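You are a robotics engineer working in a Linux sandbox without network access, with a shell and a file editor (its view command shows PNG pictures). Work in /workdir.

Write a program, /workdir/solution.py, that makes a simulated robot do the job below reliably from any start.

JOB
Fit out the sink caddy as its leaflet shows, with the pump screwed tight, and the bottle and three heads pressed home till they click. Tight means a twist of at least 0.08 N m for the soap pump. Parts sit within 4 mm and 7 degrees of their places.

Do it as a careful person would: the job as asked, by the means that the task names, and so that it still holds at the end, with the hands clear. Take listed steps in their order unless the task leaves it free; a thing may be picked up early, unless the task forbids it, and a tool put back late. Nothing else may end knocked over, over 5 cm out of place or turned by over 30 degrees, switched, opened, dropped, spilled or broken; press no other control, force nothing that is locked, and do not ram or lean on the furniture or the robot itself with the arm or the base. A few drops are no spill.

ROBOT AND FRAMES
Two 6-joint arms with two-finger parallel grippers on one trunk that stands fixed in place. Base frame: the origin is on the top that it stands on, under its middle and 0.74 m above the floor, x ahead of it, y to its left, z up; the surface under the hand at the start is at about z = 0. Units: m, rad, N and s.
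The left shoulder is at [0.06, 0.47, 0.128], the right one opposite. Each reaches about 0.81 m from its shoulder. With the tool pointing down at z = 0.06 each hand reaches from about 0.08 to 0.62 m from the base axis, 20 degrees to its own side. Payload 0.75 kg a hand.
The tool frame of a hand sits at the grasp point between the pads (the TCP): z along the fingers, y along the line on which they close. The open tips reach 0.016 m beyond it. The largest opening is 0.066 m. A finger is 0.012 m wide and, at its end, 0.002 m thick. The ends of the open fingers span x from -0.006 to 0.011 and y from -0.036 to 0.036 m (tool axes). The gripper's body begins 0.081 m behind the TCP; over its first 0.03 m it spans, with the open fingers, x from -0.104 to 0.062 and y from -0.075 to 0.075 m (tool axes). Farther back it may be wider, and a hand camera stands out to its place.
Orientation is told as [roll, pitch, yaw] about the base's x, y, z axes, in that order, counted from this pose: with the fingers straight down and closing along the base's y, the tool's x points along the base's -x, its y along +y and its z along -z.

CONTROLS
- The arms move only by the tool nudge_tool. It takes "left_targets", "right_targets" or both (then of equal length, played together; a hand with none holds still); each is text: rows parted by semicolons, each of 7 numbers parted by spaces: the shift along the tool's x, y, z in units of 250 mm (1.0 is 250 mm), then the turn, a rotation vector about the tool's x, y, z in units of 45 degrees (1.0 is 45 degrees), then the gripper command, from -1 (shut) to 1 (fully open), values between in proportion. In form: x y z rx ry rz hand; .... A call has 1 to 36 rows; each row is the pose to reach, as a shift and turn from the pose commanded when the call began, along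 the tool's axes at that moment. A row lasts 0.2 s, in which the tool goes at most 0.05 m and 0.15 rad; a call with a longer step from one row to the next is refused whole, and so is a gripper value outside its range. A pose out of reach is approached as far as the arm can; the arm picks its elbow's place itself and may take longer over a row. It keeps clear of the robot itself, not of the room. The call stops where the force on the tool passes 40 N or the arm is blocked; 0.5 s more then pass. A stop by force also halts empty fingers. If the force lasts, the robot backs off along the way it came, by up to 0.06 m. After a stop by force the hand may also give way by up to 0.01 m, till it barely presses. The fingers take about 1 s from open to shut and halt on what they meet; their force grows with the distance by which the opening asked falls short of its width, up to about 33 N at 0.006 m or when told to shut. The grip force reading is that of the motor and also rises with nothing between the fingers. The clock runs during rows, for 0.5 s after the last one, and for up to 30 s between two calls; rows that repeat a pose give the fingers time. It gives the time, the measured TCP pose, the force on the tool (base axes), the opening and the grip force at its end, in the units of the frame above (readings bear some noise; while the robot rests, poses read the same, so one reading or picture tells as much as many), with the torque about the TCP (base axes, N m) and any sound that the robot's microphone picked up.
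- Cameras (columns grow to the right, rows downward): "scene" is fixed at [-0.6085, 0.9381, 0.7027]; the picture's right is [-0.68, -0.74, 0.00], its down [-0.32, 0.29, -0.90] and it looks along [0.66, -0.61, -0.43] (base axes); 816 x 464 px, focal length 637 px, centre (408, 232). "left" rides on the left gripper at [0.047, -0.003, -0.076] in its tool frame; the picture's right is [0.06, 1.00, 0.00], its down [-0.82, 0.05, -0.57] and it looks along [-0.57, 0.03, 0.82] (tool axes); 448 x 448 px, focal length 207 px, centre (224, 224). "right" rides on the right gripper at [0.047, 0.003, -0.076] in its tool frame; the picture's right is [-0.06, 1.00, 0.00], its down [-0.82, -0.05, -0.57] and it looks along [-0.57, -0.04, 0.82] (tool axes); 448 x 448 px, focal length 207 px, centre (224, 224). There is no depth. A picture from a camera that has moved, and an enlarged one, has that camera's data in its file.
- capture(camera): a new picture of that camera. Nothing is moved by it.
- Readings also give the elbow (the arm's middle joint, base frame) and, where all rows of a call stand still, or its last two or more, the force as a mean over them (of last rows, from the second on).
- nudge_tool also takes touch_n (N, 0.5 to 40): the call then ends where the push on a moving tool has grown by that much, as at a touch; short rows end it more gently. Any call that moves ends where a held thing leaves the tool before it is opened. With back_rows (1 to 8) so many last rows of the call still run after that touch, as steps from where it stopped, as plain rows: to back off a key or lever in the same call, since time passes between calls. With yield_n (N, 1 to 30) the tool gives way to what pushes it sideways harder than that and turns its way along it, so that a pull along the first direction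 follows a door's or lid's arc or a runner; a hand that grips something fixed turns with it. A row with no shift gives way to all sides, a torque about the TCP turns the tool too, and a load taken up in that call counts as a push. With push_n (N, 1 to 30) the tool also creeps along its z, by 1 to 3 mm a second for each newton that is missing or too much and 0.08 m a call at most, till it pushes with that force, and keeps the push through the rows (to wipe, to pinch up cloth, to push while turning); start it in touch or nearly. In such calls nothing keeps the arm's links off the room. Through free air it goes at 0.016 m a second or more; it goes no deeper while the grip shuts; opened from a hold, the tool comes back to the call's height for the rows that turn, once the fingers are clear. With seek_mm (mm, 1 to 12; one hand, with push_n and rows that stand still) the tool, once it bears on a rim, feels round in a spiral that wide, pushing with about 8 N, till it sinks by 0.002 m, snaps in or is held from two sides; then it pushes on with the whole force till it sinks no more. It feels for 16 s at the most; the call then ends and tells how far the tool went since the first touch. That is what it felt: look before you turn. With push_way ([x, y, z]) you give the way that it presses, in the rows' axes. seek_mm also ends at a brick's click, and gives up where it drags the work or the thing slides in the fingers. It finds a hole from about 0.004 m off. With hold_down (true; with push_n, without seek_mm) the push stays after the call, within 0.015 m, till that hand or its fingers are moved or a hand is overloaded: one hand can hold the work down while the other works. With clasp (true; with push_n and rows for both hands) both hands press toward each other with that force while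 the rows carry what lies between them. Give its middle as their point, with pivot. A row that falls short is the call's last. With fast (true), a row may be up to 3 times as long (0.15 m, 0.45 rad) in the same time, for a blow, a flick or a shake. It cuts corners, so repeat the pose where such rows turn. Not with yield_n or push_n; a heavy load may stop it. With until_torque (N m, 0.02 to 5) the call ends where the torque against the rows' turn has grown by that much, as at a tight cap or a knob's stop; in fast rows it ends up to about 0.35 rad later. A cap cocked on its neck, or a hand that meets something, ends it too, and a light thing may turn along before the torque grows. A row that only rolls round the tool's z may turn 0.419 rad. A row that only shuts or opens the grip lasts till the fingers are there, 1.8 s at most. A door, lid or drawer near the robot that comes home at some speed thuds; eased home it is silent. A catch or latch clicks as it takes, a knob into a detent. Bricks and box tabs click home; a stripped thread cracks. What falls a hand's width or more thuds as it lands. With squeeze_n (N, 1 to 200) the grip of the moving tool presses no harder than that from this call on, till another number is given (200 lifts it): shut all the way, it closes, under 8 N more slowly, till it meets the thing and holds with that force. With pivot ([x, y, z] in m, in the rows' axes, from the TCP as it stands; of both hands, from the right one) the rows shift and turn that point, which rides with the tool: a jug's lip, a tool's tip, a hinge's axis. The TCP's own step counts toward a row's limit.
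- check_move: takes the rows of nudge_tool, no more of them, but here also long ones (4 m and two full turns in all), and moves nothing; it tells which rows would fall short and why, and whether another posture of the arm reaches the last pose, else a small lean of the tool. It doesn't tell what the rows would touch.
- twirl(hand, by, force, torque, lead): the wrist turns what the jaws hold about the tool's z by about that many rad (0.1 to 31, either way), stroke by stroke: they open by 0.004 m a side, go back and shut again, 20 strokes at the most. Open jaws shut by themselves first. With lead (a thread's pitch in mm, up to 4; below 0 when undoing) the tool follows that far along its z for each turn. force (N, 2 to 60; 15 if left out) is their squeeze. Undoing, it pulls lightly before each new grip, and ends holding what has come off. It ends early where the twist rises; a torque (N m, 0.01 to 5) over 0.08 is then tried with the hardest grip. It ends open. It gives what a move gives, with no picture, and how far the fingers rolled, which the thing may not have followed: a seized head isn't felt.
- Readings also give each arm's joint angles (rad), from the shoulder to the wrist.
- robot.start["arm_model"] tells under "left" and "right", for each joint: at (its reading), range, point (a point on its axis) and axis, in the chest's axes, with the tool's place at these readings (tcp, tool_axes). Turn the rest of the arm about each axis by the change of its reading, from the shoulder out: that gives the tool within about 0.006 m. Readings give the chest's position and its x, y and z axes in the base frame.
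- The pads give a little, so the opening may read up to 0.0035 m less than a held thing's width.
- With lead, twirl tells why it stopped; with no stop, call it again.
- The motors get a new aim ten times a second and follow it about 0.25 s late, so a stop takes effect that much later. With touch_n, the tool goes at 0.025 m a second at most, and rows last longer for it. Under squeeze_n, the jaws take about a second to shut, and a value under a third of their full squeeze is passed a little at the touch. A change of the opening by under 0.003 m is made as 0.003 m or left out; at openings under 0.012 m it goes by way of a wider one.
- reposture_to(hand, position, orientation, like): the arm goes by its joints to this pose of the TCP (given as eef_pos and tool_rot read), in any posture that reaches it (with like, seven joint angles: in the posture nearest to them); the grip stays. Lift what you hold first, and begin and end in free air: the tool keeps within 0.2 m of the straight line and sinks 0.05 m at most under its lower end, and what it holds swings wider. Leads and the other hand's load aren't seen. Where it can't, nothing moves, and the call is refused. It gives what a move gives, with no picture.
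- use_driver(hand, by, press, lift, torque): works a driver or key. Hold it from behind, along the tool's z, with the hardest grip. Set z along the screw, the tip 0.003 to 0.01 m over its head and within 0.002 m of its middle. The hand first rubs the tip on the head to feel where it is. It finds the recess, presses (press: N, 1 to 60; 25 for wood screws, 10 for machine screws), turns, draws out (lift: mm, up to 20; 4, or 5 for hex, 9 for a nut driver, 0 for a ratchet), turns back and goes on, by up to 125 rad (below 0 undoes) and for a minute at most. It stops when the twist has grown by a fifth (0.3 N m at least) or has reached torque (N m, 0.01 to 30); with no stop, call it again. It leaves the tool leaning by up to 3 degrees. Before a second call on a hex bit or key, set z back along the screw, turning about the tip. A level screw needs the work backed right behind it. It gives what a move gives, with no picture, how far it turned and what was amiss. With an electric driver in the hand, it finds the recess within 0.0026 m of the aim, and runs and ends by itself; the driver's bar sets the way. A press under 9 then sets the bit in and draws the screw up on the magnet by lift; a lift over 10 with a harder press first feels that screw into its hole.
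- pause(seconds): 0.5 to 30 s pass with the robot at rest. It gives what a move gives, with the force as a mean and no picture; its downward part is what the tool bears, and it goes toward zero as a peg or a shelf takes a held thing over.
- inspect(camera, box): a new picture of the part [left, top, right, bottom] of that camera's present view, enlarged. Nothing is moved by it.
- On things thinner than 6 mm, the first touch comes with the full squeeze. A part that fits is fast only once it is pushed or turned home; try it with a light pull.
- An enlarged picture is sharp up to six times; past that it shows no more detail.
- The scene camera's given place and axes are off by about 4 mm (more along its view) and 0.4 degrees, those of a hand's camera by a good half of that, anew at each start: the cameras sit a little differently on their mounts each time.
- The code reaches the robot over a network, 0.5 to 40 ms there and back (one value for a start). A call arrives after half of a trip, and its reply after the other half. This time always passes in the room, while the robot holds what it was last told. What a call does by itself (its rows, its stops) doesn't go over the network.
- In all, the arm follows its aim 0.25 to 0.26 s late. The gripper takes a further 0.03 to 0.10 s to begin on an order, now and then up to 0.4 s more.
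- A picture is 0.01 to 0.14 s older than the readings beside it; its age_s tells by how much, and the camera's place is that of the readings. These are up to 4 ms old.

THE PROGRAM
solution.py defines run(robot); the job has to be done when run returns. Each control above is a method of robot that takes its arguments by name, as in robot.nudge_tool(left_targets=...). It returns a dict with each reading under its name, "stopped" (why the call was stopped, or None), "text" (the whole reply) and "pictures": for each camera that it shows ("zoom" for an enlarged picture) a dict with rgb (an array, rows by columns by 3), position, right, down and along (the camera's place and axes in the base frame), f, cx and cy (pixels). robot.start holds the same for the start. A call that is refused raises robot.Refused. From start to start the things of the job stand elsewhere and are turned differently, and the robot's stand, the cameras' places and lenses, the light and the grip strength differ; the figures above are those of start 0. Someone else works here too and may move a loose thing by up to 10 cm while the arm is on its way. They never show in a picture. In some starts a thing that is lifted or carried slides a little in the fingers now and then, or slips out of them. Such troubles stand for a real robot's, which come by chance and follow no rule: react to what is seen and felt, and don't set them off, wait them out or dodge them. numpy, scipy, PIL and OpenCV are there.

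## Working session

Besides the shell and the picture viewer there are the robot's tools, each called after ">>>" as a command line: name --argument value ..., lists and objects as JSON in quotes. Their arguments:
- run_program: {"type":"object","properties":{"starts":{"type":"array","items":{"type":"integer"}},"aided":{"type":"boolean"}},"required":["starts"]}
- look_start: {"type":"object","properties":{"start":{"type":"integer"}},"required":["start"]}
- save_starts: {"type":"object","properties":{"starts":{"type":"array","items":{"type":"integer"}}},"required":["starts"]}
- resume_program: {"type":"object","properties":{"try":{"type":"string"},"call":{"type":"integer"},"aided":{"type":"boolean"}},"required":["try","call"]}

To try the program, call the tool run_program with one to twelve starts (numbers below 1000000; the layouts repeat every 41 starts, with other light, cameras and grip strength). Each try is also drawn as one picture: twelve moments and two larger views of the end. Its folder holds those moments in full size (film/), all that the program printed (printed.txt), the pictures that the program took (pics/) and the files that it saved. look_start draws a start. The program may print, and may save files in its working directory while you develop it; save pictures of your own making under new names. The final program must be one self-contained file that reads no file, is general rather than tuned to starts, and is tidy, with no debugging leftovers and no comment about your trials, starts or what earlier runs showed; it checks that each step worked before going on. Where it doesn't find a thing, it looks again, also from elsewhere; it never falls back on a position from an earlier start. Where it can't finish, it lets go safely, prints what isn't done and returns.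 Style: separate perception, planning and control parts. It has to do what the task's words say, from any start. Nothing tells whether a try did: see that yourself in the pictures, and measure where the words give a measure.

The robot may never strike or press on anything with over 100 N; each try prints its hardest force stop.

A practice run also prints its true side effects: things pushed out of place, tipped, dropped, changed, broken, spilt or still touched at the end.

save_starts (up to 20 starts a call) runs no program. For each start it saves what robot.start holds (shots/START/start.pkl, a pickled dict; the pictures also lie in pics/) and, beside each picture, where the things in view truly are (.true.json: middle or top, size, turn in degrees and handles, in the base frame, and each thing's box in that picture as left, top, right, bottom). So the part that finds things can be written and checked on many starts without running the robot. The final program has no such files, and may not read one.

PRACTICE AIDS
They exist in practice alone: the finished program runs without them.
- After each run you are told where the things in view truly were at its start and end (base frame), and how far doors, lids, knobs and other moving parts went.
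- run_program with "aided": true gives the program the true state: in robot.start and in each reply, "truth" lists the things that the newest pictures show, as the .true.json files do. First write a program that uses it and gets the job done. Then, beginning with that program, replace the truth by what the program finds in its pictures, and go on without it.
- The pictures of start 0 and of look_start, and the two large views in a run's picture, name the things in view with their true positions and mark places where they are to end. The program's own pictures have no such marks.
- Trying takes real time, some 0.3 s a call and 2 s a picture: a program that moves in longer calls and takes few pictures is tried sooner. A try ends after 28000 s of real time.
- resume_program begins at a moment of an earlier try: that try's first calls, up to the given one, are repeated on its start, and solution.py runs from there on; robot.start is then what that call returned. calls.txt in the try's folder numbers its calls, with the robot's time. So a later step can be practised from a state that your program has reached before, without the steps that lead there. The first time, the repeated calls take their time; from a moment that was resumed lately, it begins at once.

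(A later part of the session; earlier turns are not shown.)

```bash
cd /workdir; cat dev/src/45_world.py dev/src/40_detection.py
```

```text
# ======================================================================================
# Perception: the model of the table
# ======================================================================================

SEARCH_ORDER = ("leaflet", "block", "first divider", "second divider", "bottle", "blue pad", "yellow pad",
                "red pad", "cup head", "cup handle", "dish head", "pump", "dish handle", "pump head")


def levelled(T):
    return shift(*T[:2, 3]) @ spin(2, np.arctan2(T[1, 0], T[0, 0]))


def fit_rider(shape, T, views, blockers, reach):
    """Fits a shape that stands loosely in another."""
    guess = Guess(shape, T, certainty(reach / 3, 2 * DEG), shape.centre * [1, 1, 0.3])
    fit([guess], views, narrowing(reach), blockers)
    return guess


class World:
    """Where the table ends and where each thing is; a thing in a hand or lost has no pose."""

    def __init__(self):
        self.things = kit()
        self.caddy, self.block = self.things["caddy"], self.things["block"]
        self.parts = [thing for thing in self.things.values() if thing.parent]
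        self.edges = None

    def present(self, *without):
        return [thing for thing in self.things.values() if thing.pose is not None and thing not in without]

    def loose(self):
        return [part for part in self.parts if part.pose is not None and part.rider_of is None]

    def latching(self, part):
        """The parts up to this one that click home, the most likely to be loose first: what has not
        clicked or stands high, then the bottle, which every twist of the pump works on, then the latest."""
        due = [other for other in self.parts[:self.parts.index(part) + 1] if other.fastening == "click"]
        return sorted(due[:1] + due[:0:-1], key=lambda other: other.fast and self.misfit(other)[0] < 2.5 * MM)

    def layout(self, *without):
        return {thing: thing.pose for thing in self.present(*without)}

    def solids(self, *without):
        placed = [thing.shape.solids.placed(thing.pose, 0.7 * MM) for thing in self.present(*without)]
        return [Solids.joined(placed)] if placed else []

    def put(self, thing, T):
        """Notes a thing's new pose; what stands in it goes along."""
        for rider in self.present():
            if rider.rider_of is thing and thing.pose is not None:
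                self.put(rider, T @ inverse(thing.pose) @ rider.pose)
        thing.pose = T

    def planned(self, part):
        """Where the parts before this one will be when its turn has come."""
        poses = {self.caddy: self.caddy.pose}
        for earlier in self.parts[:self.parts.index(part)]:
            poses[earlier] = poses[earlier.parent] @ earlier.seat
        return poses

    def seat_of(self, part):
        """The part's pose when fitted: on its parent, and turned as the caddy is."""
        seat = part.parent.pose @ part.seat
        ahead = (inverse(seat) @ self.caddy.pose)[:2, 0]
        return seat @ spin(2, np.arctan2(ahead[1], ahead[0]))

    def nearest_seat(self, part, T):
        """Of the part's poses when fitted, the one that is turned most like T."""
        seats = self.seat_of(part) @ part.kind.symmetries
        return seats[np.argmax(np.trace(inverse(T) @ seats, axis1=1, axis2=2))]

    def misfit(self, part):
        """How far the part is off its seat: upward, sideways and in angle."""
        off = inverse(self.nearest_seat(part, part.pose)) @ part.pose
        away = apply(off, part.shape.centre) - part.shape.centre
        angle = angle_between(off[:3, 2], UP) if part.kind.turns == ROUND else length(vector_of(off[:3, :3]))
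        return away[2], length(away[:2]), angle

    def sits_right(self, part):
        """Whether the part is on its seat. What has clicked cannot be far off, however it looks."""
        height, aside, angle = self.misfit(part)
        slack = 1.0 if not part.fastening else 2.0 if part.fastening == "click" else 1.5
        return (part.fast or not part.fastening) and abs(height) < 2 * MM * slack \
            and aside < 3.2 * MM * slack and angle < 5.5 * DEG * slack

    def ready_to_fasten(self, part):
        """Whether the part stands so near its seat that it can be clicked or screwed home."""
        height, aside, angle = self.misfit(part)
        return bool(part.fastening) and height < 9 * MM and aside < 6 * MM and angle < 10 * DEG

    def refine(self, thing, views, blockers, reach):
        """A guess of the thing's pose near the known one."""
        return (fit_rider if thing.rider_of else refit)(thing.shape, thing.pose, views, blockers, reach)

    def find_over_seat(self, part, views, blockers):
        """The best guess of a part that stands anywhere between its seat and its entry."""
        sunk = self.misfit(part)[0]
        seated = fit_rider(part.shape, self.nearest_seat(part, part.pose), views, blockers, 4 * MM)
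        best = fit_rider(part.shape, part.pose, views, blockers, 5 * MM)
        for height in np.arange(0, part.entry + 4 * MM, 7 * MM):
            if max(best.support, seated.support) < 0.8:
                guess = fit_rider(part.shape, raised(part.pose, height - sunk), views, blockers, 7 * MM)
                best = max(best, guess, key=lambda guess: guess.support)
        return best if best.support > seated.support + 0.03 else seated

    def confirm(self, thing, scan):
        """Whether the scan shows the thing about where it was; refines its pose."""
        views, blockers = scan.showing(thing), self.solids(thing)
        if thing.parent and thing.rider_of is thing.parent:
            guess = self.find_over_seat(thing, views, blockers)
        else:
            guess = self.refine(thing, views, blockers, 5 * MM)
        there = guess.support > 0.6 or guess.support > 0.45 and scan.likeness(thing, guess.pose) > 0.5
        LOG("   confirm", thing.name, round(guess.support, 2), round(guess.seen, 2), round(scan.likeness(thing, guess.pose), 2))  #DEV
        if there:
            self.put(thing, guess.pose)
        return there

    def follow_caddy(self, scan, overviews):
        """Finds the caddy anew, near where it was."""
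        last = self.caddy.pose
        yaws = np.arctan2(last[1, 0], last[0, 0]) + np.arange(-12, 13) * 4 * DEG
        matches = [match_caddy(views[0], last[:2, 3], (0.13, 0.13), yaws) for views in overviews]
        for merit, near in sorted(matches, key=lambda match: -match[0])[:5]:
            if merit > 0.05:
                self.put(self.caddy, near)
                if self.confirm(self.caddy, scan):
                    return
        self.put(self.caddy, last)
        raise Trouble("the caddy was not found again")

    def found_in(self, thing, carrier, T, scan):
        thing.pose, thing.rider_of = T, carrier
        if not self.confirm(thing, scan):
            thing.pose = thing.rider_of = None
        return thing.pose is not None

    def seek(self, thing, scan):
        """Looks for a thing in the packing block, if it came in it, on the table and, if it is its
        turn, in its seat."""
        thing.rider_of = None
        if thing.packed is None or self.block.pose is None \
                or not self.found_in(thing, self.block, self.block.pose @ thing.packed, scan):
            thing.pose, thing.sought = scan.search(thing, self.edges, self.solids()), True
        if thing.pose is None and thing is next(part for part in self.parts if not part.fitted):
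            self.found_in(thing, thing.parent, self.seat_of(thing), scan)
        if thing.pose is not None:
            thing.fast &= thing.rider_of is thing.parent
            scan.explain(thing.shape, thing.pose)
        LOG("   seek", thing.name, None if thing.pose is None else apply(thing.pose, thing.shape.centre) * 1e3)  #DEV

    def scan_of(self, overviews):
        """The scan of these overviews, in which the caddy has been found."""
        scan = Scan([view for group in overviews for view in group[1:]])
        self.edges = self.edges or scan.table_edges()
        scan.confine(self.edges)
        if not self.confirm(self.caddy, scan):
            self.follow_caddy(scan, overviews)
        return scan

    def review(self, overviews):
        """Counts those parts as not fitted that now stand high in their seats or lie on the table."""
        scan = self.scan_of(overviews)
        for thing in self.present():
            scan.explain(thing.shape, thing.pose)
        for part in self.parts:
            guess = self.find_over_seat(part, scan.showing(part), self.solids(part))
            T = guess.pose if guess.support > 0.6 else scan.search(part, self.edges, self.solids())
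            LOG("   review", part.name, round(guess.support, 2), None if T is None else (T - part.pose)[:3, 3] * 1e3)  #DEV
            if T is not None and (guess.support <= 0.6 or T[2, 3] > part.pose[2, 3] + 4 * MM):
                self.put(part, T)
                part.rider_of = part.parent if guess.support > 0.6 else None
                part.fitted = part.fast = False

    def take_stock(self, overviews, held):
        """Confirms what was known and searches for the rest. Returns what was not found; that
        stays in the model where it was last seen."""
        scan = self.scan_of(overviews)
        loose = [thing for thing in map(self.things.get, SEARCH_ORDER) if not thing.fitted and thing not in held]
        lost = {thing: (thing.pose, thing.rider_of) for thing in loose
                if thing.pose is None or not self.confirm(thing, scan)}
        for thing in lost:
            thing.pose = None
        for thing in self.present():
            scan.explain(thing.shape, thing.pose)
        for thing in lost:
            self.seek(thing, scan)
        missing = [thing for thing in lost if thing.pose is None]
        for thing in missing:
            thing.pose, thing.rider_of = lost[thing]
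        return missing


# ======================================================================================
# Perception: finding things by their colours and silhouettes
# ======================================================================================

# Each paint is a line in the space of log(R/G), log(B/G) and log(G), counted from the table's colour.
PAINTS = {"table": ((0, 0, -0.5), (0, 0, 0.4)), "white": ((0.12, 0.1, -0.45), (0.12, 0.1, 0.7)),
          "black": ((0.08, 0.07, -2.5), (0.08, 0.07, -0.85)), "tan": ((0.27, -0.13, -1), (0.24, -0.08, 0.1)),
          "yellow": ((0.2, -0.35, 0.1), (0.38, -1.3, -0.3)), "orange": ((0.48, -0.4, -0.3), (0.7, -1.3, -0.4)),
          "red": ((0.5, 0.08, -0.4), (1.4, 0.08, -1.1)), "pink": ((0.48, 0.28, -0.4), (1.5, 0.92, -1.3)),
          "blue": ((0, 0.38, -0.55), (-0.25, 0.7, -1.1)), "sky": ((0.02, 0.2, 0.1), (-0.3, 0.4, -0.8))}
TABLE, EXPLAINED = 0, len(PAINTS)


def paint_map(view):
    """For each 2 x 2 pixels of the picture the number of the nearest paint."""
    small = cv2.resize(view.rgb.astype(np.float32), None, fx=0.5, fy=0.5, interpolation=cv2.INTER_AREA)
    red, green, blue = np.moveaxis(np.log(cv2.GaussianBlur(small, (0, 0), 0.5) + 8), -1, 0)
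    colour = np.dstack([red - green, blue - green, green])
    table = (2 * green - red - blue > 0.15) & (np.abs(red - blue) < 0.3) & (green > 4)
    colour -= np.median(colour[table], 0) if table.mean() > 0.04 else np.float32([-0.16, -0.08, 4.95])
    scale = np.float32([1, 1, 0.15])
    gaps = []
    for first, last in np.float32(list(PAINTS.values())) * scale:
        offset, run = colour * scale - first, last - first
        gaps.append(length(offset - np.clip(offset @ run / (run @ run), 0, 1)[..., None] * run))
    return np.argmin(gaps, 0).astype(np.uint8)


@lru_cache(None)
def painted_skin(shape, paints):
    """Points on a shape, their normals, and what each paint seen there says for it (-1 to 1)."""
    points, normals = shape.skin(shape.radius / (7 if len(shape.pieces) < 3 else 13))
    merits = np.full((len(shape.pieces), len(PAINTS) + 1), -0.5)
    merits[:, TABLE], merits[:, EXPLAINED] = -1, 0
    for merit, names in zip(merits, itertools.cycle(paints)):
        for rank, name in enumerate(names.split()):
            merit[list(PAINTS).index(name)] = 0.5 if rank else 1
    return points - 1.5 * MM * normals, normals, merits[shape.solids.distance(points).argmin(1)]


class Scan:
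    """The paints in some views. What is explained (the robot, things found) is struck out."""

    def __init__(self, views):
        self.paints = {view: paint_map(view) for view in views}
        self.ground = {}
        for view, paints in self.paints.items():
            rows, columns = np.indices(np.array(paints.shape) // 2).reshape(2, -1)
            rays = view.rays(4 * np.c_[columns, rows] + 1.5)
            self.ground[view] = view.eye + rays * view.eye[2] / np.maximum(-rays[:, 2:], 0.02)
            self.strike_out(view, view.station.robot.hide(self.ground[view], view.eye))

    def strike_out(self, view, covered):
        covered = cv2.dilate(covered.reshape(len(self.paints[view]) // 2, -1).astype(np.uint8), np.ones((2, 2)))
        self.paints[view][np.kron(covered, np.ones((2, 2), np.uint8)) > 0] = EXPLAINED

    def explain(self, shape, T, grow=3 * MM):
        solids = shape.solids.placed(T, grow)
        for view in self.facing(apply(T, shape.centre), shape.radius + grow):
            self.strike_out(view, solids.hide(self.ground[view], view.eye))

    def confine(self, edges):
        """Strikes out all that lies beyond the table."""
        for view, ground in self.ground.items():
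            self.strike_out(view, ~on_the_table(ground, edges))

    def facing(self, point, radius):
        return [view for view in self.paints if view.holds(view.project(point)[0], -radius / view.pixel_size(point))
                and (point - view.eye) @ view.station.pose[:3, 2] > -radius]

    def showing(self, thing):
        return self.facing(apply(thing.pose, thing.shape.centre), thing.shape.radius / 2)

    def at(self, view, pixels, image=None, outside=EXPLAINED):
        image = self.paints[view] if image is None else image
        cells = (np.clip(pixels, 0, view.size - 1) / 2).astype(int)
        return np.where(view.holds(pixels, 0), image[cells[..., 1], cells[..., 0]], outside)

    def table_edges(self):
        """The y of the table's right and left edge."""
        x, y = np.arange(0.17, 0.45, 0.01), np.arange(-0.85, 0.85, 0.005)
        points = np.stack(np.broadcast_arrays(x[:, None], y, 0.0), -1)
        paints = np.concatenate([self.at(view, view.project(points)[0]) for view in self.paints])
        table = np.sum(paints == TABLE, 0) > 0.4 * np.sum(paints != EXPLAINED, 0) + 3
        table = np.convolve(table, np.ones(5), "same") > 2.5
        return min(y[table].min(initial=0), NARROWEST[0]), max(y[table].max(initial=0), NARROWEST[1])

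    def score(self, thing, poses):
        """How much of the pictures speaks for the thing at each of the poses, and how much speaks at all."""
        points, normals, merits = painted_skin(thing.shape, thing.paints)
        placed = apply(poses, points)
        normals = normals @ np.swapaxes(poses[:, :3, :3], 1, 2)
        total, weight = np.zeros((2, len(poses)))
        for view in self.facing(placed[0].mean(0), thing.shape.radius):
            paints = self.at(view, view.project(placed)[0])
            sight = view.eye - placed
            share = np.maximum(np.sum(sight * normals, -1), 0) / np.maximum(length(sight), 0.05) ** 3
            total += np.sum(share * merits[np.arange(len(points)), paints], 1)
            weight += np.sum(share * np.where(paints == EXPLAINED, 0.1 * view.holds(view.project(placed)[0]), 1), 1)
        return total, weight + 1e-9

    def likeness(self, thing, T):
        return np.divide(*self.score(thing, T[None]))[0]

    def seeds(self, thing, piece, height, edges):
        """Places on the table where most views show the main paint of a piece at this height."""
        x, y = np.arange(-0.06, 0.72, 5 * MM), np.arange(*edges, 5 * MM)
        points = np.stack(np.broadcast_arrays(x[:, None], y, height), -1)
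        paint = list(PAINTS).index(thing.paints[piece % len(thing.paints)].split()[0])
        paints = np.array([self.at(view, view.project(points)[0]) for view in self.paints])
        votes = np.float32(np.sum(paints == paint, 0) / (np.sum(paints != EXPLAINED, 0) + 1.0))
        size = thing.shape.solids.radii[piece] / (5 * MM)
        votes = cv2.GaussianBlur(votes, (0, 0), 0.3 * size)
        peaks = np.argwhere((votes == cv2.dilate(votes, np.ones((9, 9)))) & (votes > max(0.05, 0.45 * votes.max())))
        return [points[i, j] for i, j in sorted(peaks, key=lambda peak: -votes[tuple(peak)])[:3]]

    def climb(self, thing, heart, poses):
        """Moves each of the poses to where it scores best; returns the best few with their scores."""
        step = thing.shape.radius / 4
        for keep in (99, 16, 10, 6, 6, 6, 6):
            moves = [shift(*step * way) for way in np.array([(0, 0), (1, 0), (-1, 0), (0, 1), (0, -1)])]
            tries = np.array(moves)[:, None] @ poses
            if keep <= 10:
                turn = [0, 0, 0, 0, 0, 1.2 * step / thing.shape.radius]
                turned = [[nudged(T @ shift(*heart), way * np.array(turn)) @ shift(*-heart) for T in poses] for way in (1, -1)]
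                tries = np.concatenate([tries, turned])
            scores = self.score(thing, tries.reshape(-1, 4, 4))[0].reshape(len(tries), -1)
            order = np.argsort(-scores.max(0))[:keep]
            poses, scores = tries[scores.argmax(0)[order], order], scores.max(0)[order]
            step *= 0.7
        return poses, scores

    def search(self, thing, edges, blockers):
        """The thing's pose on the table, or None."""
        shape, found = thing.shape, []
        piece = int(np.argmax([np.ptp(cloud, axis=0).prod() for cloud in shape.clouds]))
        heart = shape.solids.centres[piece]
        for rest in thing.kind.rests + thing.kind.spills * thing.sought:
            centred = shift(*-apply(rest, heart)[:2]) @ rest
            turned = spin(2, np.arange(0, 360 / thing.kind.repeats(rest), 15) * DEG) @ centred
            for seed in self.seeds(thing, piece, apply(rest, heart)[2], edges):
                poses, scores = self.climb(thing, heart, shift(*seed[:2]) @ turned)
                found.append((scores[0], poses[0]))
        found.sort(key=lambda entry: -entry[0])
        starts = [T for score, T in found[:3] if score > 0.4 * found[0][0]]
        starts += [end_for_end(shape, T) for T in starts if thing.kind.repeats(T) == 1]
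        rated = [self.rate(thing, T, blockers, found[0][0]) for T in starts]
        merit, T = max(rated, key=lambda entry: entry[0], default=(0, None))
        return T if merit else None

    def rate(self, thing, T, blockers, top):
        """Fits a thing near T. Returns how well it fits there (0 if it won't do) and its pose. top is
        the best score of any pose."""
        shape, views = thing.shape, self.facing(apply(T, thing.shape.centre), 0)
        guess = refit(shape, T, views, blockers, 0.15 * shape.radius)
        (score,), (weight,) = self.score(thing, guess.pose[None])
        likeness, centre = score / weight, apply(guess.pose, shape.centre)[None]
        LOG("      candidate", thing.name, centre * 1e3, round(np.degrees(np.arctan2(guess.pose[1, 0], guess.pose[0, 0]))), round(likeness, 2), round(guess.support, 2)) if likeness > 0.25 and guess.support > 0.4 else 0  #DEV
        if likeness < 0.25 or guess.support < 0.4 or any(solids.distance(centre).min() < 0.5 * MM for solids in blockers):
            return 0, T
        telltale = refit(thing.kind.telltale, guess.pose, views, blockers, 1 * MM).support if thing.kind.telltale else 0
        return likeness + guess.support + score / top + telltale, guess.pose


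def on_the_table(points, edges):
    x, y = points[..., 0], points[..., 1]
    return (x > -0.055) & (x < 0.76) & (y > edges[0] + 8 * MM) & (y < edges[1] - 8 * MM)


def end_for_end(shape, T):
    middle = apply(T, shape.centre)
    return shift(*middle) @ spin(2, np.pi) @ shift(*-middle) @ T


def refit(shape, T, views, blockers, reach, loose=None):
    """Fits a shape that rests on the table within reach of T."""
    guess = Guess(shape, T, on_table(reach, reach / shape.radius))
    fit([guess], views, narrowing(reach), blockers, loose)
    return guess


def narrowing(reach):
    return np.geomspace(max(reach, 2.5 * MM), 1.5 * MM, 3 + (reach > 5 * MM))
```

```bash
cd /workdir; cat dev/src/85_skills.py
```

```text
# ======================================================================================
# Control: picking up, setting down and fitting
# ======================================================================================

THREAD, PITCH, TIGHT = 4 * np.pi, 3 * MM, 0.14
OTHER_ARM = certainty(1 * MM, 0.15 * DEG)
DABS = np.array([(0, 0), (0, 0), (0.9, 0), (-0.9, 0), (0, 0.9), (0, -0.9), (1.8, 0), (-1.8, 0)]) * MM


def circling(force, turns):
    """Forces for successive rows: steadily downward, with a small part that goes round."""
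    angle = np.arange(6 * turns) * 60 * DEG
    sway = min(0.4 * force, 2.0) * np.c_[np.cos(angle), np.sin(angle), 0 * angle]
    return np.vstack([sway, np.zeros((2, 3))]) - force * UP


def upright(tool, axis):
    """The tool at its height and roll, pointing straight down the vertical through this point."""
    return shift(*axis[:2], tool[2, 3]) @ spin(2, np.arctan2(-tool[1, 0], -tool[0, 0])) @ DOWNWARD


class Fitter(Explorer):
    """The skills of the job. Each raises Trouble when what it sees or feels is not as planned."""

    def view_of(self, hand, shape, T):
        outline = apply(T, shape.centre + 1.15 * (shape.points - shape.centre))
        return [self.rig.close_up(self.rig.station(hand.side), outline)]

    def check(self, guess, name, views):
        SHOW(name, guess, views, self)  #DEV
        if guess.support < 0.55:
            raise Trouble(f"the {name} is not where it was expected")

    def look_at(self, hand, thing, reach):
        """Refines the pose of a thing that rests on the table or stands in another."""
        views = self.view_of(hand, thing.shape, thing.pose)
        guess = self.world.refine(thing, views, self.blockers(thing), reach)
        self.check(guess, thing.name, views)
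        self.world.put(thing, guess.pose)

    def load_guess(self, hand, shift_doubt, turn_doubt, slide=0.0, turn=0.0):
        """The part in the hand; it can only slide and turn between the pads."""
        load, tool = hand.load, hand.tool
        prior = certainty((shift_doubt, 0.5 * MM, shift_doubt), (1.5 * DEG, turn_doubt, 1.5 * DEG), tool[:3, :3])
        T = raised(tool, -slide) @ shift(z=10 * MM) @ spin(1, turn) @ shift(z=-10 * MM) @ load.pose
        return Guess(load.shape, T, prior, apply(inverse(load.pose), 10 * MM * UP))

    def look_at_load(self, hand):
        """Checks that the part is still in the hand and finds how it sits there."""
        part = hand.load.part
        if not hand.holds():
            raise Trouble(f"the {part.name} has slipped out of the fingers")
        views, best = self.view_of(hand, part.shape, hand.tool @ hand.load.pose), None
        for slide, turn in itertools.product((0, 7 * MM, 14 * MM), np.array([0, -12, 12, -25, 25]) * DEG):
            if best is None or best.support < 0.75:
                guess = self.load_guess(hand, 2 * MM, 4 * DEG, slide, turn)
                fit([guess], views, narrowing(6 * MM), self.blockers(part))
                best = guess if best is None or guess.support > best.support + 0.05 else best
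        self.check(best, part.name + " in the hand", views)
        hand.load.pose = inverse(hand.tool) @ best.pose

    def draw_back(self, hand, tool, distance, upward):
        """Takes the hand to the tool pose and back from there, as far as the arm has room."""
        poses = np.array([hand.arm.backed(tool, share * distance, upward) for share in (0, 0.25, 0.5, 0.75, 1)])
        q, room = hand.arm.solve(poses)
        possible = (room > -0.02) & self.space(hand).fits_arm(q, 0)
        self.rig.slide(hand, *poses[:1 + np.argmin(np.r_[possible[1:], False])])

    def close_in(self, hand, part, stance):
        """Takes the open fingers from the hover to both sides of the part."""
        self.rig.slide(hand, hand.arm.backed(part.pose @ stance.hold.tool, 30 * MM, stance.upward))
        self.look_at(hand, part, 3 * MM)
        self.rig.grip(hand, stance.hold.gap)
        self.ease_in(hand, part.pose @ stance.hold.tool, stance.upward)
        if apply(part.pose, part.shape.points)[:, 2].max() < 6 * MM:
            self.touch_table(hand, part.pose @ stance.hold.tool)

    def touch_table(self, hand, tool):
        """Lowers the fingertips from this pose onto the table, to take a flat thing by its edges."""
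        for _ in range(2):
            self.rig.bear(hand, raised(tool, -3.5 * MM), tool[:3, 3], np.tile(-1.5 * UP, (3, 1)))
            LOG("   touch", (hand.tool - tool)[:3, 3] * 1e3, hand.force)  #DEV

    def ease_in(self, hand, tool, upward):
        """Takes the open fingers the last of the way; if they bear on something there, the push is taken off."""
        for distance, rounds in ((18 * MM, 2), (4 * MM, 1), (0, 3)):
            miss = self.rig.ease(hand, hand.arm.backed(tool, distance, upward), rounds, 1 * MM)
        if length(miss) > 2.5 * MM:
            miss = self.rig.ease(hand, tool, 3, 1.5 * MM)
        LOG("   eased in", miss * 1e3, hand.force)  #DEV
        if length(miss) > 5 * MM:
            raise Trouble("the fingers met something on their way in")
        if hand.force[2] > 0.7 * RESISTANCE:
            self.rig.slide(hand, raised(hand.tool, 1.5 * MM))

    def grasp(self, hand, part, hold, T):
        """Shuts the fingers on the part that stands at T."""
        self.rig.pinch(hand, part.kind.soft)
        LOG("   grasp gap", hand.gap)  #DEV
        least = 0.5 * hold.width if part.kind.soft else max(hold.width - 6 * MM, 1 * MM)
        if not least < hand.gap < hold.width + 2 * MM:
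            self.rig.grip(hand, hold.gap)
            raise Trouble(f"the fingers did not get hold of the {part.name}")
        held = inverse(hand.tool) @ T
        held[1, 3] -= apply(held, apply(hold.tool, 10 * MM * UP))[1]
        hand.load = Load(part, hold, held, hand.gap)

    def approach(self, part, stance):
        """Brings a hand's open fingers to both sides of a part; returns the hand."""
        hand = self.rig.hands[stance.side]
        self.go(self.rig.other(hand), PARKED)
        part.pose = stance.place
        self.remap()
        self.go_to(hand, hand.arm.backed(stance.tool, HOVER, stance.upward))
        if part.rider_of is self.world.block:
            self.look_at(hand, part.rider_of, 6 * MM)
        self.look_at(hand, part, 6 * MM)
        self.rig.check_reach(hand, part.pose @ stance.hold.tool)
        self.close_in(hand, part, stance)
        return hand

    def take(self, part, stance):
        hand = self.approach(part, stance)
        self.grasp(hand, part, stance.hold, part.pose)
        part.pose = part.rider_of = part.packed = None
        self.remap()
        return hand

    def pick(self, part, stance):
        depth = part.depth
        hand = self.take(part, stance)
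        self.draw_back(hand, raised(hand.tool, depth), 20 * MM, 1)
        self.look_at_load(hand)

    def tool_for(self, hand, place):
        return hand.arm.within_reach(place @ inverse(hand.load.pose), place[:3, 3], 4 * DEG)

    def let_go(self, hand, stance, carrier, tool):
        """Leaves the part on the carrier (None for the table), centred at this pose of the tool."""
        part = hand.load.part
        part.pose, part.rider_of = tool @ hand.load.pose, carrier
        self.withdraw(hand, stance, tool)

    def withdraw(self, hand, stance, tool):
        """Opens the fingers as wide as there is room, centres them at the tool pose and draws them back."""
        hand.load = None
        gap, wide = stance.hold.gap, min(stance.hold.gap + 12 * MM, OPEN)
        roomy = self.space(hand).with_gap(wide).fits_hand(hand.q[None], 4 * MM)[0]
        self.rig.grip(hand, wide if roomy else gap)
        self.rig.ease(hand, tool, 2, 2 * MM)
        self.draw_back(hand, tool, HOVER, stance.upward)
        self.rig.grip(hand, OPEN)
        self.remap()

    def set_down(self, hand, stance):
        part = hand.load.part
        self.go_to(hand, hand.arm.backed(self.tool_for(hand, raised(stance.place, 8 * MM)), 20 * MM, 1))
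        self.look_at_load(hand)
        for height, rounds in ((6 * MM, 1), (2 * MM, 2), (-1.5 * MM, 1)):
            miss = self.rig.ease(hand, self.tool_for(hand, raised(stance.place, height)), rounds)
        LOG("   set down miss", miss * 1e3, hand.force)  #DEV
        self.let_go(hand, stance, None, hand.tool)
        part.pose = stance.place
        self.look_at(hand, part, 6 * MM)

    def put_away(self, hand):
        """Lowers the load onto open table, however it hangs in the fingers, and lets go."""
        drop = max(apply(hand.load.pose, hand.load.part.shape.points)[:, 2].max(), 17 * MM)
        tools = np.array([shift(*spot[:2], drop + 2 * MM) @ spin(2, yaw * DEG) @ DOWNWARD
                          for spot in open_spots(self.terrain) for yaw in (0, 90, -90)]).reshape(-1, 4, 4)
        q, room = hand.arm.solve(raised(tools, 40 * MM))
        good = (np.minimum(room, hand.arm.solve(tools)[1]) > 0.1) & self.space(hand).allows(q, 15 * MM)
        if not good.any():
            raise Trouble(f"there is no room for the {hand.load.part.name}")
        self.go(hand, q[np.argmax(good)])
        with suppress(Trouble):
            self.rig.slide(hand, tools[np.argmax(good)], touch_n=5)
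        self.go(hand, hand.q)
        hand.load = None
        self.rig.grip(hand, OPEN)
        self.draw_back(hand, hand.tool, HOVER, 1)

    def take_over(self, hand, part, hold, T):
        """Closes in on a part that the other hand holds about at T, and grips it."""
        for distance, reach in ((HOVER, 5 * MM), (30 * MM, 3 * MM)):
            self.rig.slide(hand, hand.arm.backed(T @ hold.tool, distance, 0))
            views = self.view_of(hand, part.shape, T)
            guess = Guess(part.shape, T, certainty(reach / 2, 1.5 * DEG))
            fit([guess], views, narrowing(reach), self.blockers(part))
            self.check(guess, part.name + " in the other hand", views)
            T = guess.pose
        self.rig.grip(hand, hold.gap)
        self.ease_in(hand, T @ hold.tool, 0)
        self.grasp(hand, part, hold, T)

    def hand_over(self, giver, giving, taking):
        part, taker = giver.load.part, self.rig.other(giver)
        self.go(taker, PARKED)
        self.go_to(giver, self.tool_for(giver, giving.place))
        self.look_at_load(giver)
        T = giver.tool @ giver.load.pose
        self.go_to(taker, taker.arm.backed(T @ taking.hold.tool, 2 * HOVER, 0))
        try:
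            self.take_over(taker, part, taking.hold, T)
        except Trouble:
            self.draw_back(taker, taker.tool, 1.5 * HOVER, 0)
            raise
        self.withdraw(giver, giving, giver.tool)
        self.draw_back(giver, giver.tool, HOVER / 2, 0)
        self.look_at_load(taker)
        self.go(giver, PARKED)

    def watch(self, hand, part, tools):
        """Takes the other hand to where it sees the part's seat, clear of this one at these tool poses."""
        watcher = self.rig.other(hand)
        points = apply(self.world.seat_of(part), ring(part.entry + 6 * MM, 0.03, count=12))
        centres, radii = arm_balls(hand.arm, np.vstack([hand.q, hand.arm.solve(np.array(tools))[0]]))
        space = Space(watcher.arm, self.terrain, (centres.reshape(-1, 3), np.tile(radii, len(centres)) + 0.025))
        blockers = Solids.joined([POLE.solids, arm_solids(hand.arm, hand.q, hand.gap), *self.blockers()])
        self.go(watcher, best_view(space, watcher.q, points, blockers, (hand.tool @ hand.arm.mount)[:3, 3]))

    def site_views(self, hand, part, T):
        """Both hand cameras' views of the caddy and of the part, which is about at T. If the caddy
        has shifted, the model follows it."""
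        caddy = self.world.caddy
        site = np.vstack([apply(place, part.shape.points) for place in (T, self.world.seat_of(part))])
        targets = np.vstack([site + 12 * MM, site - 12 * MM]), apply(caddy.pose, CADDY.points * 1.1)
        stations = [self.rig.station(h.side) for h in (hand, self.rig.other(hand))]
        views = [self.rig.close_up(station, points) for station in stations for points in targets]
        guess = refit(CADDY, caddy.pose, views[1::2], self.blockers(caddy), 9 * MM, {stations[1]: OTHER_ARM})
        self.check(guess, caddy.name, views[1::2])
        self.world.put(caddy, guess.pose)
        return views

    def fit_site(self, views, part, guess, reach):
        """Fits the part's guess, its parent and the caddy at once, as the first camera's arm reckons them."""
        parent, caddy = part.parent, self.world.caddy
        guesses = {caddy: Guess(CADDY, caddy.pose, certainty((reach, reach, 0.7 * MM), (0.15 * DEG, 0.15 * DEG, 7 * reach)))}
        if parent is not caddy:
            guesses[parent] = Guess(parent.shape, parent.pose, certainty((reach / 2, reach / 2, 1 * MM), 2 * DEG))
        guesses[part] = guess
        fit(list(guesses.values()), views, narrowing(reach), self.blockers(*guesses), {views[-1].station: OTHER_ARM})
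        for thing, fitted in guesses.items():
            self.check(fitted, thing.name, views)
        self.world.put(caddy, levelled(guesses[caddy].pose))
        if parent is not caddy:
            self.world.put(parent, guesses[parent].pose)

    def over_seat(self, hand, place):
        """The posture that holds the load a little above its entry, aside from whatever stands close."""
        steps = [spin(2, heading * DEG)[:3, 0] * aside * MM for aside in (0, 4, 8, 12) for heading in range(0, 360, 45)]
        tools = [self.tool_for(hand, shift(*step) @ raised(place, hand.load.part.entry + 15 * MM)) for step in steps]
        q, room = hand.arm.solve(np.array(tools))
        free = sum(self.space(hand).allows(q, margin) & (room > -0.02) for margin in (4 * MM, 7 * MM))
        return q[np.argmax(free)]

    def offer(self, hand, stance):
        """Brings the held part to just over its seat; returns its pose when seated."""
        part = hand.load.part
        variant = inverse(self.world.seat_of(part)) @ stance.place
        self.go(hand, self.over_seat(hand, stance.place))
        self.look_at_load(hand)
        self.watch(hand, part, [stance.tool, hand.arm.backed(stance.tool, HOVER, stance.upward)])
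        guess = self.load_guess(hand, 1.5 * MM, 3 * DEG)
        self.fit_site(self.site_views(hand, part, guess.pose), part, guess, 4 * MM)
        hand.load.pose = inverse(hand.tool) @ guess.pose
        return self.world.seat_of(part) @ variant

    def height_over(self, hand, place):
        return (hand.tool @ hand.load.pose)[2, 3] - place[2, 3]

    def bear_on(self, hand, place, lead, forces):
        """Bears on the mouth of the held part, aimed at the place from lead below where it is. The
        aim gives way where the caddy guides the part; elsewhere it is steered back to the middle."""
        load, part, height = hand.load, hand.load.part, self.height_over(hand, place)
        mouth = part.kind.mouth * UP
        aside = (apply(hand.tool @ load.pose, mouth) - apply(place, mouth)) * [1, 1, 0]
        if part.parent is self.world.caddy and not part.kind.soft:
            load.trim = aside / 2 * (height < part.entry - 4 * MM)
        else:
            load.trim = np.clip(load.trim - aside / 2, -3 * MM, 3 * MM)
        there = shift(*load.trim) @ raised(place, height - lead)
        end = apply(there, part.shape.centre * UP) - part.shape.centre * UP + mouth
        clicks = self.rig.clicks
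        self.rig.bear(hand, self.tool_for(hand, there), end, forces)
        load.clicked |= self.rig.clicks > clicks and self.height_over(hand, place) < 4 * MM
        LOG("   bear", round(-forces[-1][2], 1), (apply(hand.tool @ load.pose, mouth) - apply(place, mouth)) * 1e3, hand.force, hand.gap)  #DEV

    def back_out(self, hand, place):
        part = hand.load.part
        self.rig.slide(hand, self.tool_for(hand, raised(place, part.entry + 15 * MM)), speed=0.04)
        part.rider_of = None
        raise Stuck(f"the {part.name} does not go in")

    def enter(self, hand, place, rim):
        """Dabs the held part at its opening, whose rim it meets at this height, till it is in."""
        self.rig.ease(hand, self.tool_for(hand, raised(place, rim + 8 * MM)))
        for aim in (place @ shift(*dab) for dab in DABS):
            for height, rounds in ((4 * MM, 5), (0, 1), (-3 * MM, 1)):
                self.rig.ease(hand, self.tool_for(hand, raised(aim, rim + height)), rounds)
                LOG("   at", round(height * 1e3, 1), ((hand.tool @ hand.load.pose)[:3, 3] - place[:3, 3]) * 1e3, hand.force)  #DEV
            for progress in (-np.inf, 0.7 * MM, 1.5 * MM):
                if progress < rim - self.height_over(hand, place) < 2.5 * MM:
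                    self.bear_on(hand, aim, 1.5 * MM, circling(2.5, 2))
            if self.height_over(hand, place) < rim - 2.5 * MM:
                return
        self.back_out(hand, place)

    def sink(self, hand, place):
        """Lets the held part down with a light, circling push till it stops; returns its height."""
        part, height, force, stalls = hand.load.part, self.height_over(hand, place), 2.0, 0
        while stalls < (3 if height > (7 if part.fastening else 2) * MM else 1) and height > -4 * MM and force < 13:
            sliding = force == 2 and 20 * MM < height < part.entry - 5 * MM
            lead = np.clip(height - 18 * MM, 2 * MM, 7 * MM) if sliding else 1.5 * MM
            self.bear_on(hand, place, lead, circling(force, 1 if sliding else 2))
            sunk, height = height - self.height_over(hand, place), self.height_over(hand, place)
            if sunk > 0.8 * MM:
                force, stalls = max(force - sunk / (2 * MM), 2.0), 0
            else:
                force, stalls = force + 1.5, stalls + (hand.force[2] > 3)
        return height

    def press(self, hand, place):
        """Pushes on the held part, harder and harder, till it clicks."""
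        load, force = hand.load, 10
        with suppress(Trouble):
            while not load.clicked and force < 50 and hand.force[2] < 35 and self.height_over(hand, place) > -4 * MM:
                self.bear_on(hand, place, 0, np.array([-force * UP] * 4))
                force += 4
        load.part.fast |= load.clicked

    def push_home(self, hand, place):
        """Takes the held part, which has entered, to its seat."""
        part = hand.load.part
        part.rider_of = part.parent
        if self.sink(hand, place) > 11 * MM and not part.fast:
            self.back_out(hand, place)
        if part.fastening == "click":
            self.press(hand, place)

    def release(self, hand, stance, place):
        """Takes the push off the held part, which is about at the place, and lets go of it there."""
        part = hand.load.part
        if part.kind.soft:
            self.rig.ease(hand, self.tool_for(hand, raised(place, 0.5 * MM)), 4, 0.8 * MM)
        else:
            self.bear_on(hand, place, 0, np.array([-0.5 * UP] * 3))
        SNAP(self, hand, "down")  #DEV
        self.let_go(hand, stance, part.parent, self.tool_for(hand, raised(place, self.height_over(hand, place))))

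    def let_settle(self, hand, stance, place):
        """Centres the held part and slackens the grip, so that its thread meets the mate under its own weight."""
        self.rig.ease(hand, self.tool_for(hand, raised(place, self.height_over(hand, place))), 3, 1 * MM)
        LOG("   settle", ((hand.tool @ hand.load.pose)[:3, 3] - place[:3, 3]) * 1e3, hand.force)  #DEV
        part, tool = hand.load.part, hand.tool
        for gap in hand.gap + np.array([-3, 0.2]) * MM:
            self.rig.grip(hand, gap)
        self.let_go(hand, stance, part.parent, tool)

    def insert(self, hand, stance):
        """Puts the held part into its seat."""
        part = hand.load.part
        place = self.offer(hand, stance)
        for rim in sorted({part.entry, part.entry - part.kind.mouth}, reverse=True):
            self.enter(hand, place, rim)
        if part.fastening == "screw":
            self.let_settle(hand, stance, place)
        else:
            self.push_home(hand, place)
            self.release(hand, stance, place)

    def reseat(self, part, stance):
        """Lifts a part that stands in its parent a little, which frees it if it is jammed and lets
        a latch take again, and pushes it home. Returns the hand."""
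        place = self.world.nearest_seat(part, stance.place)
        hand = self.take(part, stance)
        if part.fast:
            place = hand.tool @ hand.load.pose
        part.rider_of, height = part.parent, self.height_over(hand, place)
        for lifted_to in np.clip(part.entry - 5 * MM, height, height + np.array([4, 8]) * MM):
            self.rig.ease(hand, self.tool_for(hand, raised(place, lifted_to)), 2, 1 * MM)
        LOG("   lifted", round(self.height_over(hand, place) * 1e3, 1), hand.force)  #DEV
        self.push_home(hand, place)
        self.release(hand, stance, place)
        return hand

    def push(self, part, stance):
        """Presses on a part with the fingertips. Returns the hand."""
        hand = self.approach(part, stance)
        place, part.pose = part.pose, None
        hand.load = Load(part, stance.hold, inverse(stance.hold.tool), hand.gap)
        self.remap()
        self.press(hand, place)
        hand.load, part.pose = None, place
        self.draw_back(hand, hand.tool, HOVER, stance.upward)
        self.rig.grip(hand, OPEN)
        self.remap()
        return hand

    def turn(self, hand, axis, angle):
        """Turns the hand about the upright axis, bearing down lightly. Returns the twist that it meets."""
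        T = upright(hand.tool, axis)
        self.rig.bear(hand, T, T[:3, 3], np.tile(-6 * UP, (int(angle / 0.13) + 3, 1)), hand.arm.sign * angle)
        LOG("   turn", round(angle, 2), hand.tool[:3, 3] * 1e3, hand.force, round(hand.torque[2], 2))  #DEV
        return hand.torque[2]

    def stroke(self, hand, part, axis, end):
        """Turns the gripped part till the wrist's roll is at the end, the part is tight or the
        fingers slip off it. Returns the angle."""
        start, sign = hand.q[5], hand.arm.sign
        twist = [self.turn(hand, axis, angle) for angle in (0, 0, 0.15)][-1]
        while not part.fast and sign * (end - hand.q[5]) > 0.3 and length(hand.tool[:2, 3] - axis[:2]) < 4 * MM:
            before, twist = twist, self.turn(hand, axis, 0.3)
            part.fast = (before + twist) / 2 > TIGHT
        return sign * (hand.q[5] - start)

    def screw(self, part, stance, route):
        """Turns the part down its thread, stroke by stroke, in a grip that slips before the thread
        can strip. Returns the hand."""
        hand = self.approach(part, stance)
        axis, turned = (part.pose @ stance.hold.tool)[:3, 3], 0.0
        start, end = route.roll_span(hand.side, hand.q)[::int(hand.arm.sign)]
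        while not part.fast and turned < 1.5 * THREAD:
            self.rig.grip(hand, stance.hold.gap)
            self.rig.follow(hand, densely([hand.q, np.r_[hand.q[:5], start]], 0.02))
            height = stance.tool[2, 3] - PITCH * min(turned, THREAD) / (2 * np.pi)
            self.rig.ease(hand, upright(raised(hand.tool, height - hand.tool[2, 3]), axis), 3, 1 * MM)
            self.rig.grip(hand, 0, 18 if turned < THREAD + 1 else 26)
            turned += max(self.stroke(hand, part, axis, end), 0.5)
        self.withdraw(hand, stance, upright(hand.tool, axis))
        return hand

    def verify(self, hand, part):
        """Finds out how a part stands in or on its parent."""
        views = self.site_views(hand, part, part.pose)
        guess = self.world.find_over_seat(part, views, self.blockers(part))
        guess = Guess(part.shape, guess.pose, certainty(2 * MM, 3 * DEG))
        self.fit_site(views, part, guess, 4 * MM)
        self.world.put(part, guess.pose)
        self.remap()
        LOG("   misfit", np.array(self.world.misfit(part)) / [MM, MM, DEG])  #DEV
```

```bash
cd /workdir; cat dev/src/90_job.py; cut -c1-150 runs/067_start24/log.txt | sed -n '120,$p' | grep -v "confirm\|caddy sup\|check_move" | head -70
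```

```text
# ======================================================================================
# The job
# ======================================================================================

ATTEMPTS = 10
ATTEMPTS = 6  #DEV


class Job(Fitter):
    """Takes the parts in the leaflet's order, checks each and copes with what goes wrong."""

    def __init__(self, robot):
        super().__init__(robot)
        self.shunned, self.step, self.moved, self.unheard = {}, None, set(), 0

    def route(self, part, *layouts):
        """The planner for a part among the other things as they stand now, or as in the layouts."""
        terrain = self.terrain_with(*layouts or [self.world.layout(part)])
        spaces = {hand.side: Space(hand.arm, terrain, arm_balls(self.rig.other(hand).arm, PARKED))
                  for hand in self.hands}
        seat = self.world.planned(part)[part.parent] @ part.seat if layouts else self.world.seat_of(part)
        return Route(spaces, part, seat, self.shunned)

    def attempt(self, purpose, stance):
        """Notes the step that is being tried, so that another is preferred if it fails."""
        self.step = (purpose, stance.side, stance.hold)
        LOG("  ", purpose, stance.side, "lean", round(np.degrees(np.arccos(min(1, -stance.tool[2, 2])))), "up", stance.upward, "cost", round(stance.cost, 2), stance.tool[:3, 3] * 1e3)  #DEV
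        return stance

    def in_the_way(self, part):
        """The part that has to be moved now so that this one can be picked up in its turn, if any."""
        layout = {**self.world.layout(part), **self.world.planned(part)}
        if not self.route(part, layout).blocked():
            return None
        near = [other for other in self.world.loose() if length(other.pose[:3, 3] - part.pose[:3, 3]) < 0.2]
        return next((other for other in sorted(near, key=lambda other: other is not part)
                     if other not in self.moved and not self.route(other, self.world.layout(other)).blocked()
                     and (other is part or not self.route(part, {**layout, other: None}).blocked())), None)

    def move_aside(self, part):
        """Sets a part, in a hand or on the table, down where it will be free in its turn."""
        later = self.route(part, self.world.layout(part), self.world.planned(part))
        if part.pose is not None:
            now = self.route(part, self.world.layout(part))
            index = later.aside(now.options, now.starts.cost[0] + now.penalty("pick", now.options))[0]
            self.pick(part, self.attempt("pick", now.starts.stance(0, index)))
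        hand = self.carrier()
        self.set_down(hand, self.attempt("table", later.aside([(hand.side, hand.load.hold)], np.zeros(1))[1]))

    def make_room(self, part):
        """Sees to it that this part and all later ones can be picked up."""
        if self.carrier() and self.carrier().load.part is not part:
            self.move_aside(self.carrier().load.part)
        for other in map(self.in_the_way, [] if self.carrier() else self.world.loose()):
            if other:
                self.moved.add(other)
                self.move_aside(other)

    def bring(self, part):
        """Takes the part, by as many changes of grip as it needs, into its seat. Returns the hand."""
        for _ in range(8):
            hand = self.carrier()
            if hand is None:
                self.pick(part, self.attempt("pick", self.route(part).from_rest()))
                checkpoint(self, "picked")  #DEV
                continue
            purpose, stance = self.route(part).from_hand(hand.side, hand.load.hold)
            if purpose == "seat":
                self.insert(hand, self.attempt(purpose, stance))
                return hand
            if purpose == "table":
                self.set_down(hand, self.attempt(purpose, stance))
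            else:
                self.hand_over(hand, self.attempt(purpose, stance[0]), stance[1])
        raise Trouble(f"the {part.name} did not get to its place")

    def revisit(self, skill, part, holds):
        """Uses a skill on a part that stands in its parent, if a hand can get at it, and looks at the result."""
        stance = self.route(part).in_place(skill.__name__, holds)
        if stance:
            hand = skill(part, self.attempt(skill.__name__, stance))
            with suppress(Trouble):
                self.watch(hand, part, [hand.tool])
            self.verify(hand, part)

    def secure(self, part):
        """Presses home what has a latch, in the grip and then with the fingertips, till every latch
        up to this part has been heard to take, or has borne the hardest push twice and sits low."""
        due = self.world.latching(part)
        owed = lambda: len(due) - (self.rig.clicks - self.rig.pops + self.unheard)
        for other in 2 * due[:2]:
            for skill, holds in ((self.reseat, other.kind.holds), (self.push, other.kind.pushes)):
                if owed() > 0:
                    self.revisit(skill, other, holds)
        if part in due:
            part.fast = owed() <= 0 or self.world.misfit(part)[0] < 2 * MM
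        self.unheard += owed() - sum(not other.fast for other in due)

    def fit_part(self, part):
        """One try at fitting a part; it counts as fitted once it is seen to sit right."""
        self.make_room(part)
        if part.pose is None and not self.carrier():
            raise Trouble(f"the {part.name} was not found")
        if part.rider_of is not part.parent:
            self.verify(self.bring(part), part)
        elif not self.world.sits_right(part) and not self.world.ready_to_fasten(part):
            self.revisit(self.reseat, part, part.kind.holds)
        checkpoint(self, "released")  #DEV
        if part.fastening == "screw" and self.world.ready_to_fasten(part) and not self.world.sits_right(part):
            self.secure(part)
            route, part.fast = self.route(part), False
            self.verify(self.screw(part, self.attempt("turn", route.for_turning()), route), part)
        if self.world.ready_to_fasten(part) or not part.fastening:
            self.secure(part)
        part.fitted = self.world.sits_right(part)

    def retreat(self):
        """Lets go of all that is not safely held and takes both hands out of the way."""
        for hand in self.hands:
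            if hand.load and hand.load.part.rider_of:
                hand.load.part.pose, hand.load = hand.tool @ hand.load.pose, None
            if not hand.holds():
                hand.load = None
                self.rig.grip(hand, min(hand.gap + 10 * MM, OPEN))
        for hand in sorted(self.hands, key=lambda hand: -hand.tool[2, 3]):
            with suppress(Trouble):
                self.draw_back(hand, hand.tool, np.clip(0.17 - hand.tool[2, 3], 0.04, HOVER), 1)
            self.go(hand, PARKED)
            if not hand.load:
                self.rig.grip(hand, OPEN)

    def empty_hands(self):
        for hand in self.hands:
            if hand.load:
                self.put_away(hand)
                self.go(hand, PARKED)

    def prepare(self):
        self.rise()
        self.take_stock(self.get_bearings())

    def finish(self, part):
        self.shunned, lost_track, carried = {}, False, None
        for _ in range(ATTEMPTS):
            self.step = None
            try:
                if lost_track:
                    self.retreat()
                    if self.carrier() and self.carrier().load is carried:
                        self.empty_hands()
                    carried = self.carrier() and self.carrier().load
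                    self.take_stock(self.overviews())
                    lost_track = False
                checkpoint(self, part.name)  #DEV
                self.fit_part(part)
                if part.fitted:
                    return
                raise Stuck(f"the {part.name} does not sit right yet")
            except Trouble as trouble:
                print(f"Trying again: {trouble}.")
                LOG("TROUBLE", self.rig.robot.n, trouble)  #DEV
                lost_track = not isinstance(trouble, Stuck)
                self.rig.doubt_aims()
                self.shunned[self.step] = self.shunned.get(self.step, 0.0) + (3.0 if isinstance(trouble, OutOfReach) else 0.5)
        raise Trouble(f"the {part.name} could not be fitted")

    def undone(self):
        return [part for part in self.world.parts if not part.fitted]

    def work(self):
        try:
            self.prepare()
            for _ in range(3):
                if self.undone():
                    for part in self.undone():
                        self.finish(part)
                    self.retreat()
                    self.world.review(self.overviews())
                    self.remap()
        except Trouble as trouble:
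            print(f"Giving up: {trouble}.")
        for step in (self.retreat, self.empty_hands):
            with suppress(Trouble):
                step()
        undone = [part.name for part in self.undone()]
        undone += ["a latch that was not heard to click"] * (self.unheard > 0)
        print("Not done: " + ", ".join(undone) + "." if undone else "All parts are fitted.")


def run(robot):
    cv2.setNumThreads(1)
    Job(robot).work()
  [23] first divider in the hand sup 0.98 seen 116 moved [-0.4  0.   0.1] mm [0.  0.7 0.7] deg
   route first divider seat 0.5
   seat right lean 42 up 0.0 cost 0.5 [ 393.32 -128.1    65.29]
  [24] first divider in the hand sup 0.98 seen 116 moved [-0.4 -0.   0.7] mm [-0.2  0.8 -0.1] deg
  [27] first divider sup 0.97 seen 586 moved [ 0.4 -0.  -1.7] mm [ 0.4 -2.3 -0.2] deg
   at 4.0 [ 0.02  0.22 35.89] [ 0.9  2.5 -1.1]
   at 0.0 [ 0.21  0.75 33.92] [0.  0.  0.9]
   at -3.0 [ 0.   -0.34 29.53] [0.4 0.6 1.2]
   bear 2.5 [-0.59 -0.59 26.39] [-0.6  1.   0.8] 0.003
   bear 2.0 [-0.63 -0.75 18.83] [-0.2  1.4  1. ] 0.003
   bear 2.0 [-0.7  -0.46 15.68] [1.2 1.3 1.4] 0.003
   bear 2.0 [-0.78 -0.37 13.56] [ 0.7 -0.2  1.4] 0.003
   bear 2.0 [-0.91 -0.54 10.7 ] [0.6 0.2 1.2] 0.003
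   bear 2.0 [-0.99 -0.41  8.25] [0.6 0.1 1.3] 0.003
   bear 2.0 [-0.82 -0.17  5.51] [1.3 0.2 1.5] 0.003
   bear 2.0 [-1.02 -0.52  3.21] [1.5 0.6 2.4] 0.003
   bear 2.0 [-0.97 -0.44  0.65] [1.2 1.7 1. ] 0.003
   bear 2.0 [-0.44  0.38  0.76] [-1.1  0.1  2.7] 0.003
   bear 3.5 [-0.63  0.37  0.53] [-0.4 -0.7  5.2] 0.003
   bear 0.5 [-0.54  0.23  0.67] [0.73 0.85 2.85] 0.003
  [28] snap down
  [31] first divider sup 0.94 seen 583 moved [-0.5 -0.   0.3] mm [0.1 0.1 0. ] deg
   misfit [0.52 0.32 0.35]
CHECKPOINT released 366 t 517.8 cpu 48
CHECKPOINT second divider 366 t 517.8 cpu 48
   route second divider hand 2.78
   pick left lean 41 up 0.0 cost 0.44 [390.11 236.56  58.77]
  [32] block sup 0.76 seen 686 moved [ 0.4 -0.3  0. ] mm [-0.   0.   0.1] deg
  [33] second divider sup 1.00 seen 144 moved [ 0.4 -0.1 -0.1] mm [ 0.   0.3 -0.2] deg
  [34] second divider sup 1.00 seen 140 moved [ 0.  -0.1 -0.1] mm [ 0.2  0.4 -0.2] deg
   eased in [-0.12  0.04 -1.5 ] [ 2.  -2.  -1.1]
   grasp gap 0.003
  [35] second divider in the hand sup 0.90 seen 162 moved [0.8 0.2 0.4] mm [-0.7  2.  -0.6] deg
CHECKPOINT picked 384 t 545.2 cpu 53
   route second divider hand 2.34
   hand left lean 42 up 0.0 cost 0.32 [200.    25.69 265.32]
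  [36] second divider in the hand sup 0.98 seen 168 moved [-0.1 -1.1 -0.3] mm [ 1.1 -0.8  1.5] deg
  [37] second divider in the other hand sup 0.92 seen 238 moved [ 0.7 -4.  -0.3] mm [ 0.2  0.4 -0.5] deg
  [38] second divider in the other hand sup 0.90 seen 158 moved [-0.6 -0.3 -0. ] mm [-0.   0.5  0.4] deg
   eased in [-0.08  0.23 -0.23] [-0.1  0.2  0.9]
   grasp gap 0.003
  [39] second divider in the hand sup 0.82 seen 122 moved [-0.1 -0.8  0.9] mm [4.4 0.2 0. ] deg
   route second divider seat 0.51
   seat right lean 42 up 0.0 cost 0.51 [388.01 -93.01  65.32]
  [40] second divider in the hand sup 0.85 seen 168 moved [-0.8 -0.2  0.7] mm [-0.3  3.5  0.5] deg
  [43] second divider sup 0.42 seen 863 moved [1.6 0.3 1.3] mm [-0.5  3.7 -0.2] deg
TROUBLE 413 the second divider is not where it was expected
CHECKPOINT second divider 475 t 661.5 cpu 56
   route second divider seat 1.01
   seat right lean 42 up 0.0 cost 0.51 [388.84 -93.74  65.32]
  [44] second divider in the hand sup 0.83 seen 206 moved [-0.2 -0.1  1.4] mm [0.1 0.7 0.1] deg
  [47] second divider sup 0.49 seen 846 moved [-2.4 -0.2 -2.2] mm [ 0.1 -0.5 -0.3] deg
TROUBLE 482 the second divider is not where it was expected
   call 492 nudge_tool stopped in row 5 (right hand): the force on the tool changed by as much as was asked; the commanded pose now lies on the row's 
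   seek second divider None
   seek second divider None
CHECKPOINT second divider 602 t 800.6 cpu 65
TROUBLE 602 the second divider was not found
   seek second divider None
   seek second divider None
CHECKPOINT second divider 718 t 918.1 cpu 75
TROUBLE 718 the second divider was not found
   seek second divider None
   seek second divider None
CHECKPOINT second divider 836 t 1044.0 cpu 83
TROUBLE 836 the second divider was not found
   seek second divider None
   seek second divider None
CHECKPOINT second divider 952 t 1161.7 cpu 94
TROUBLE 952 the second divider was not found
```

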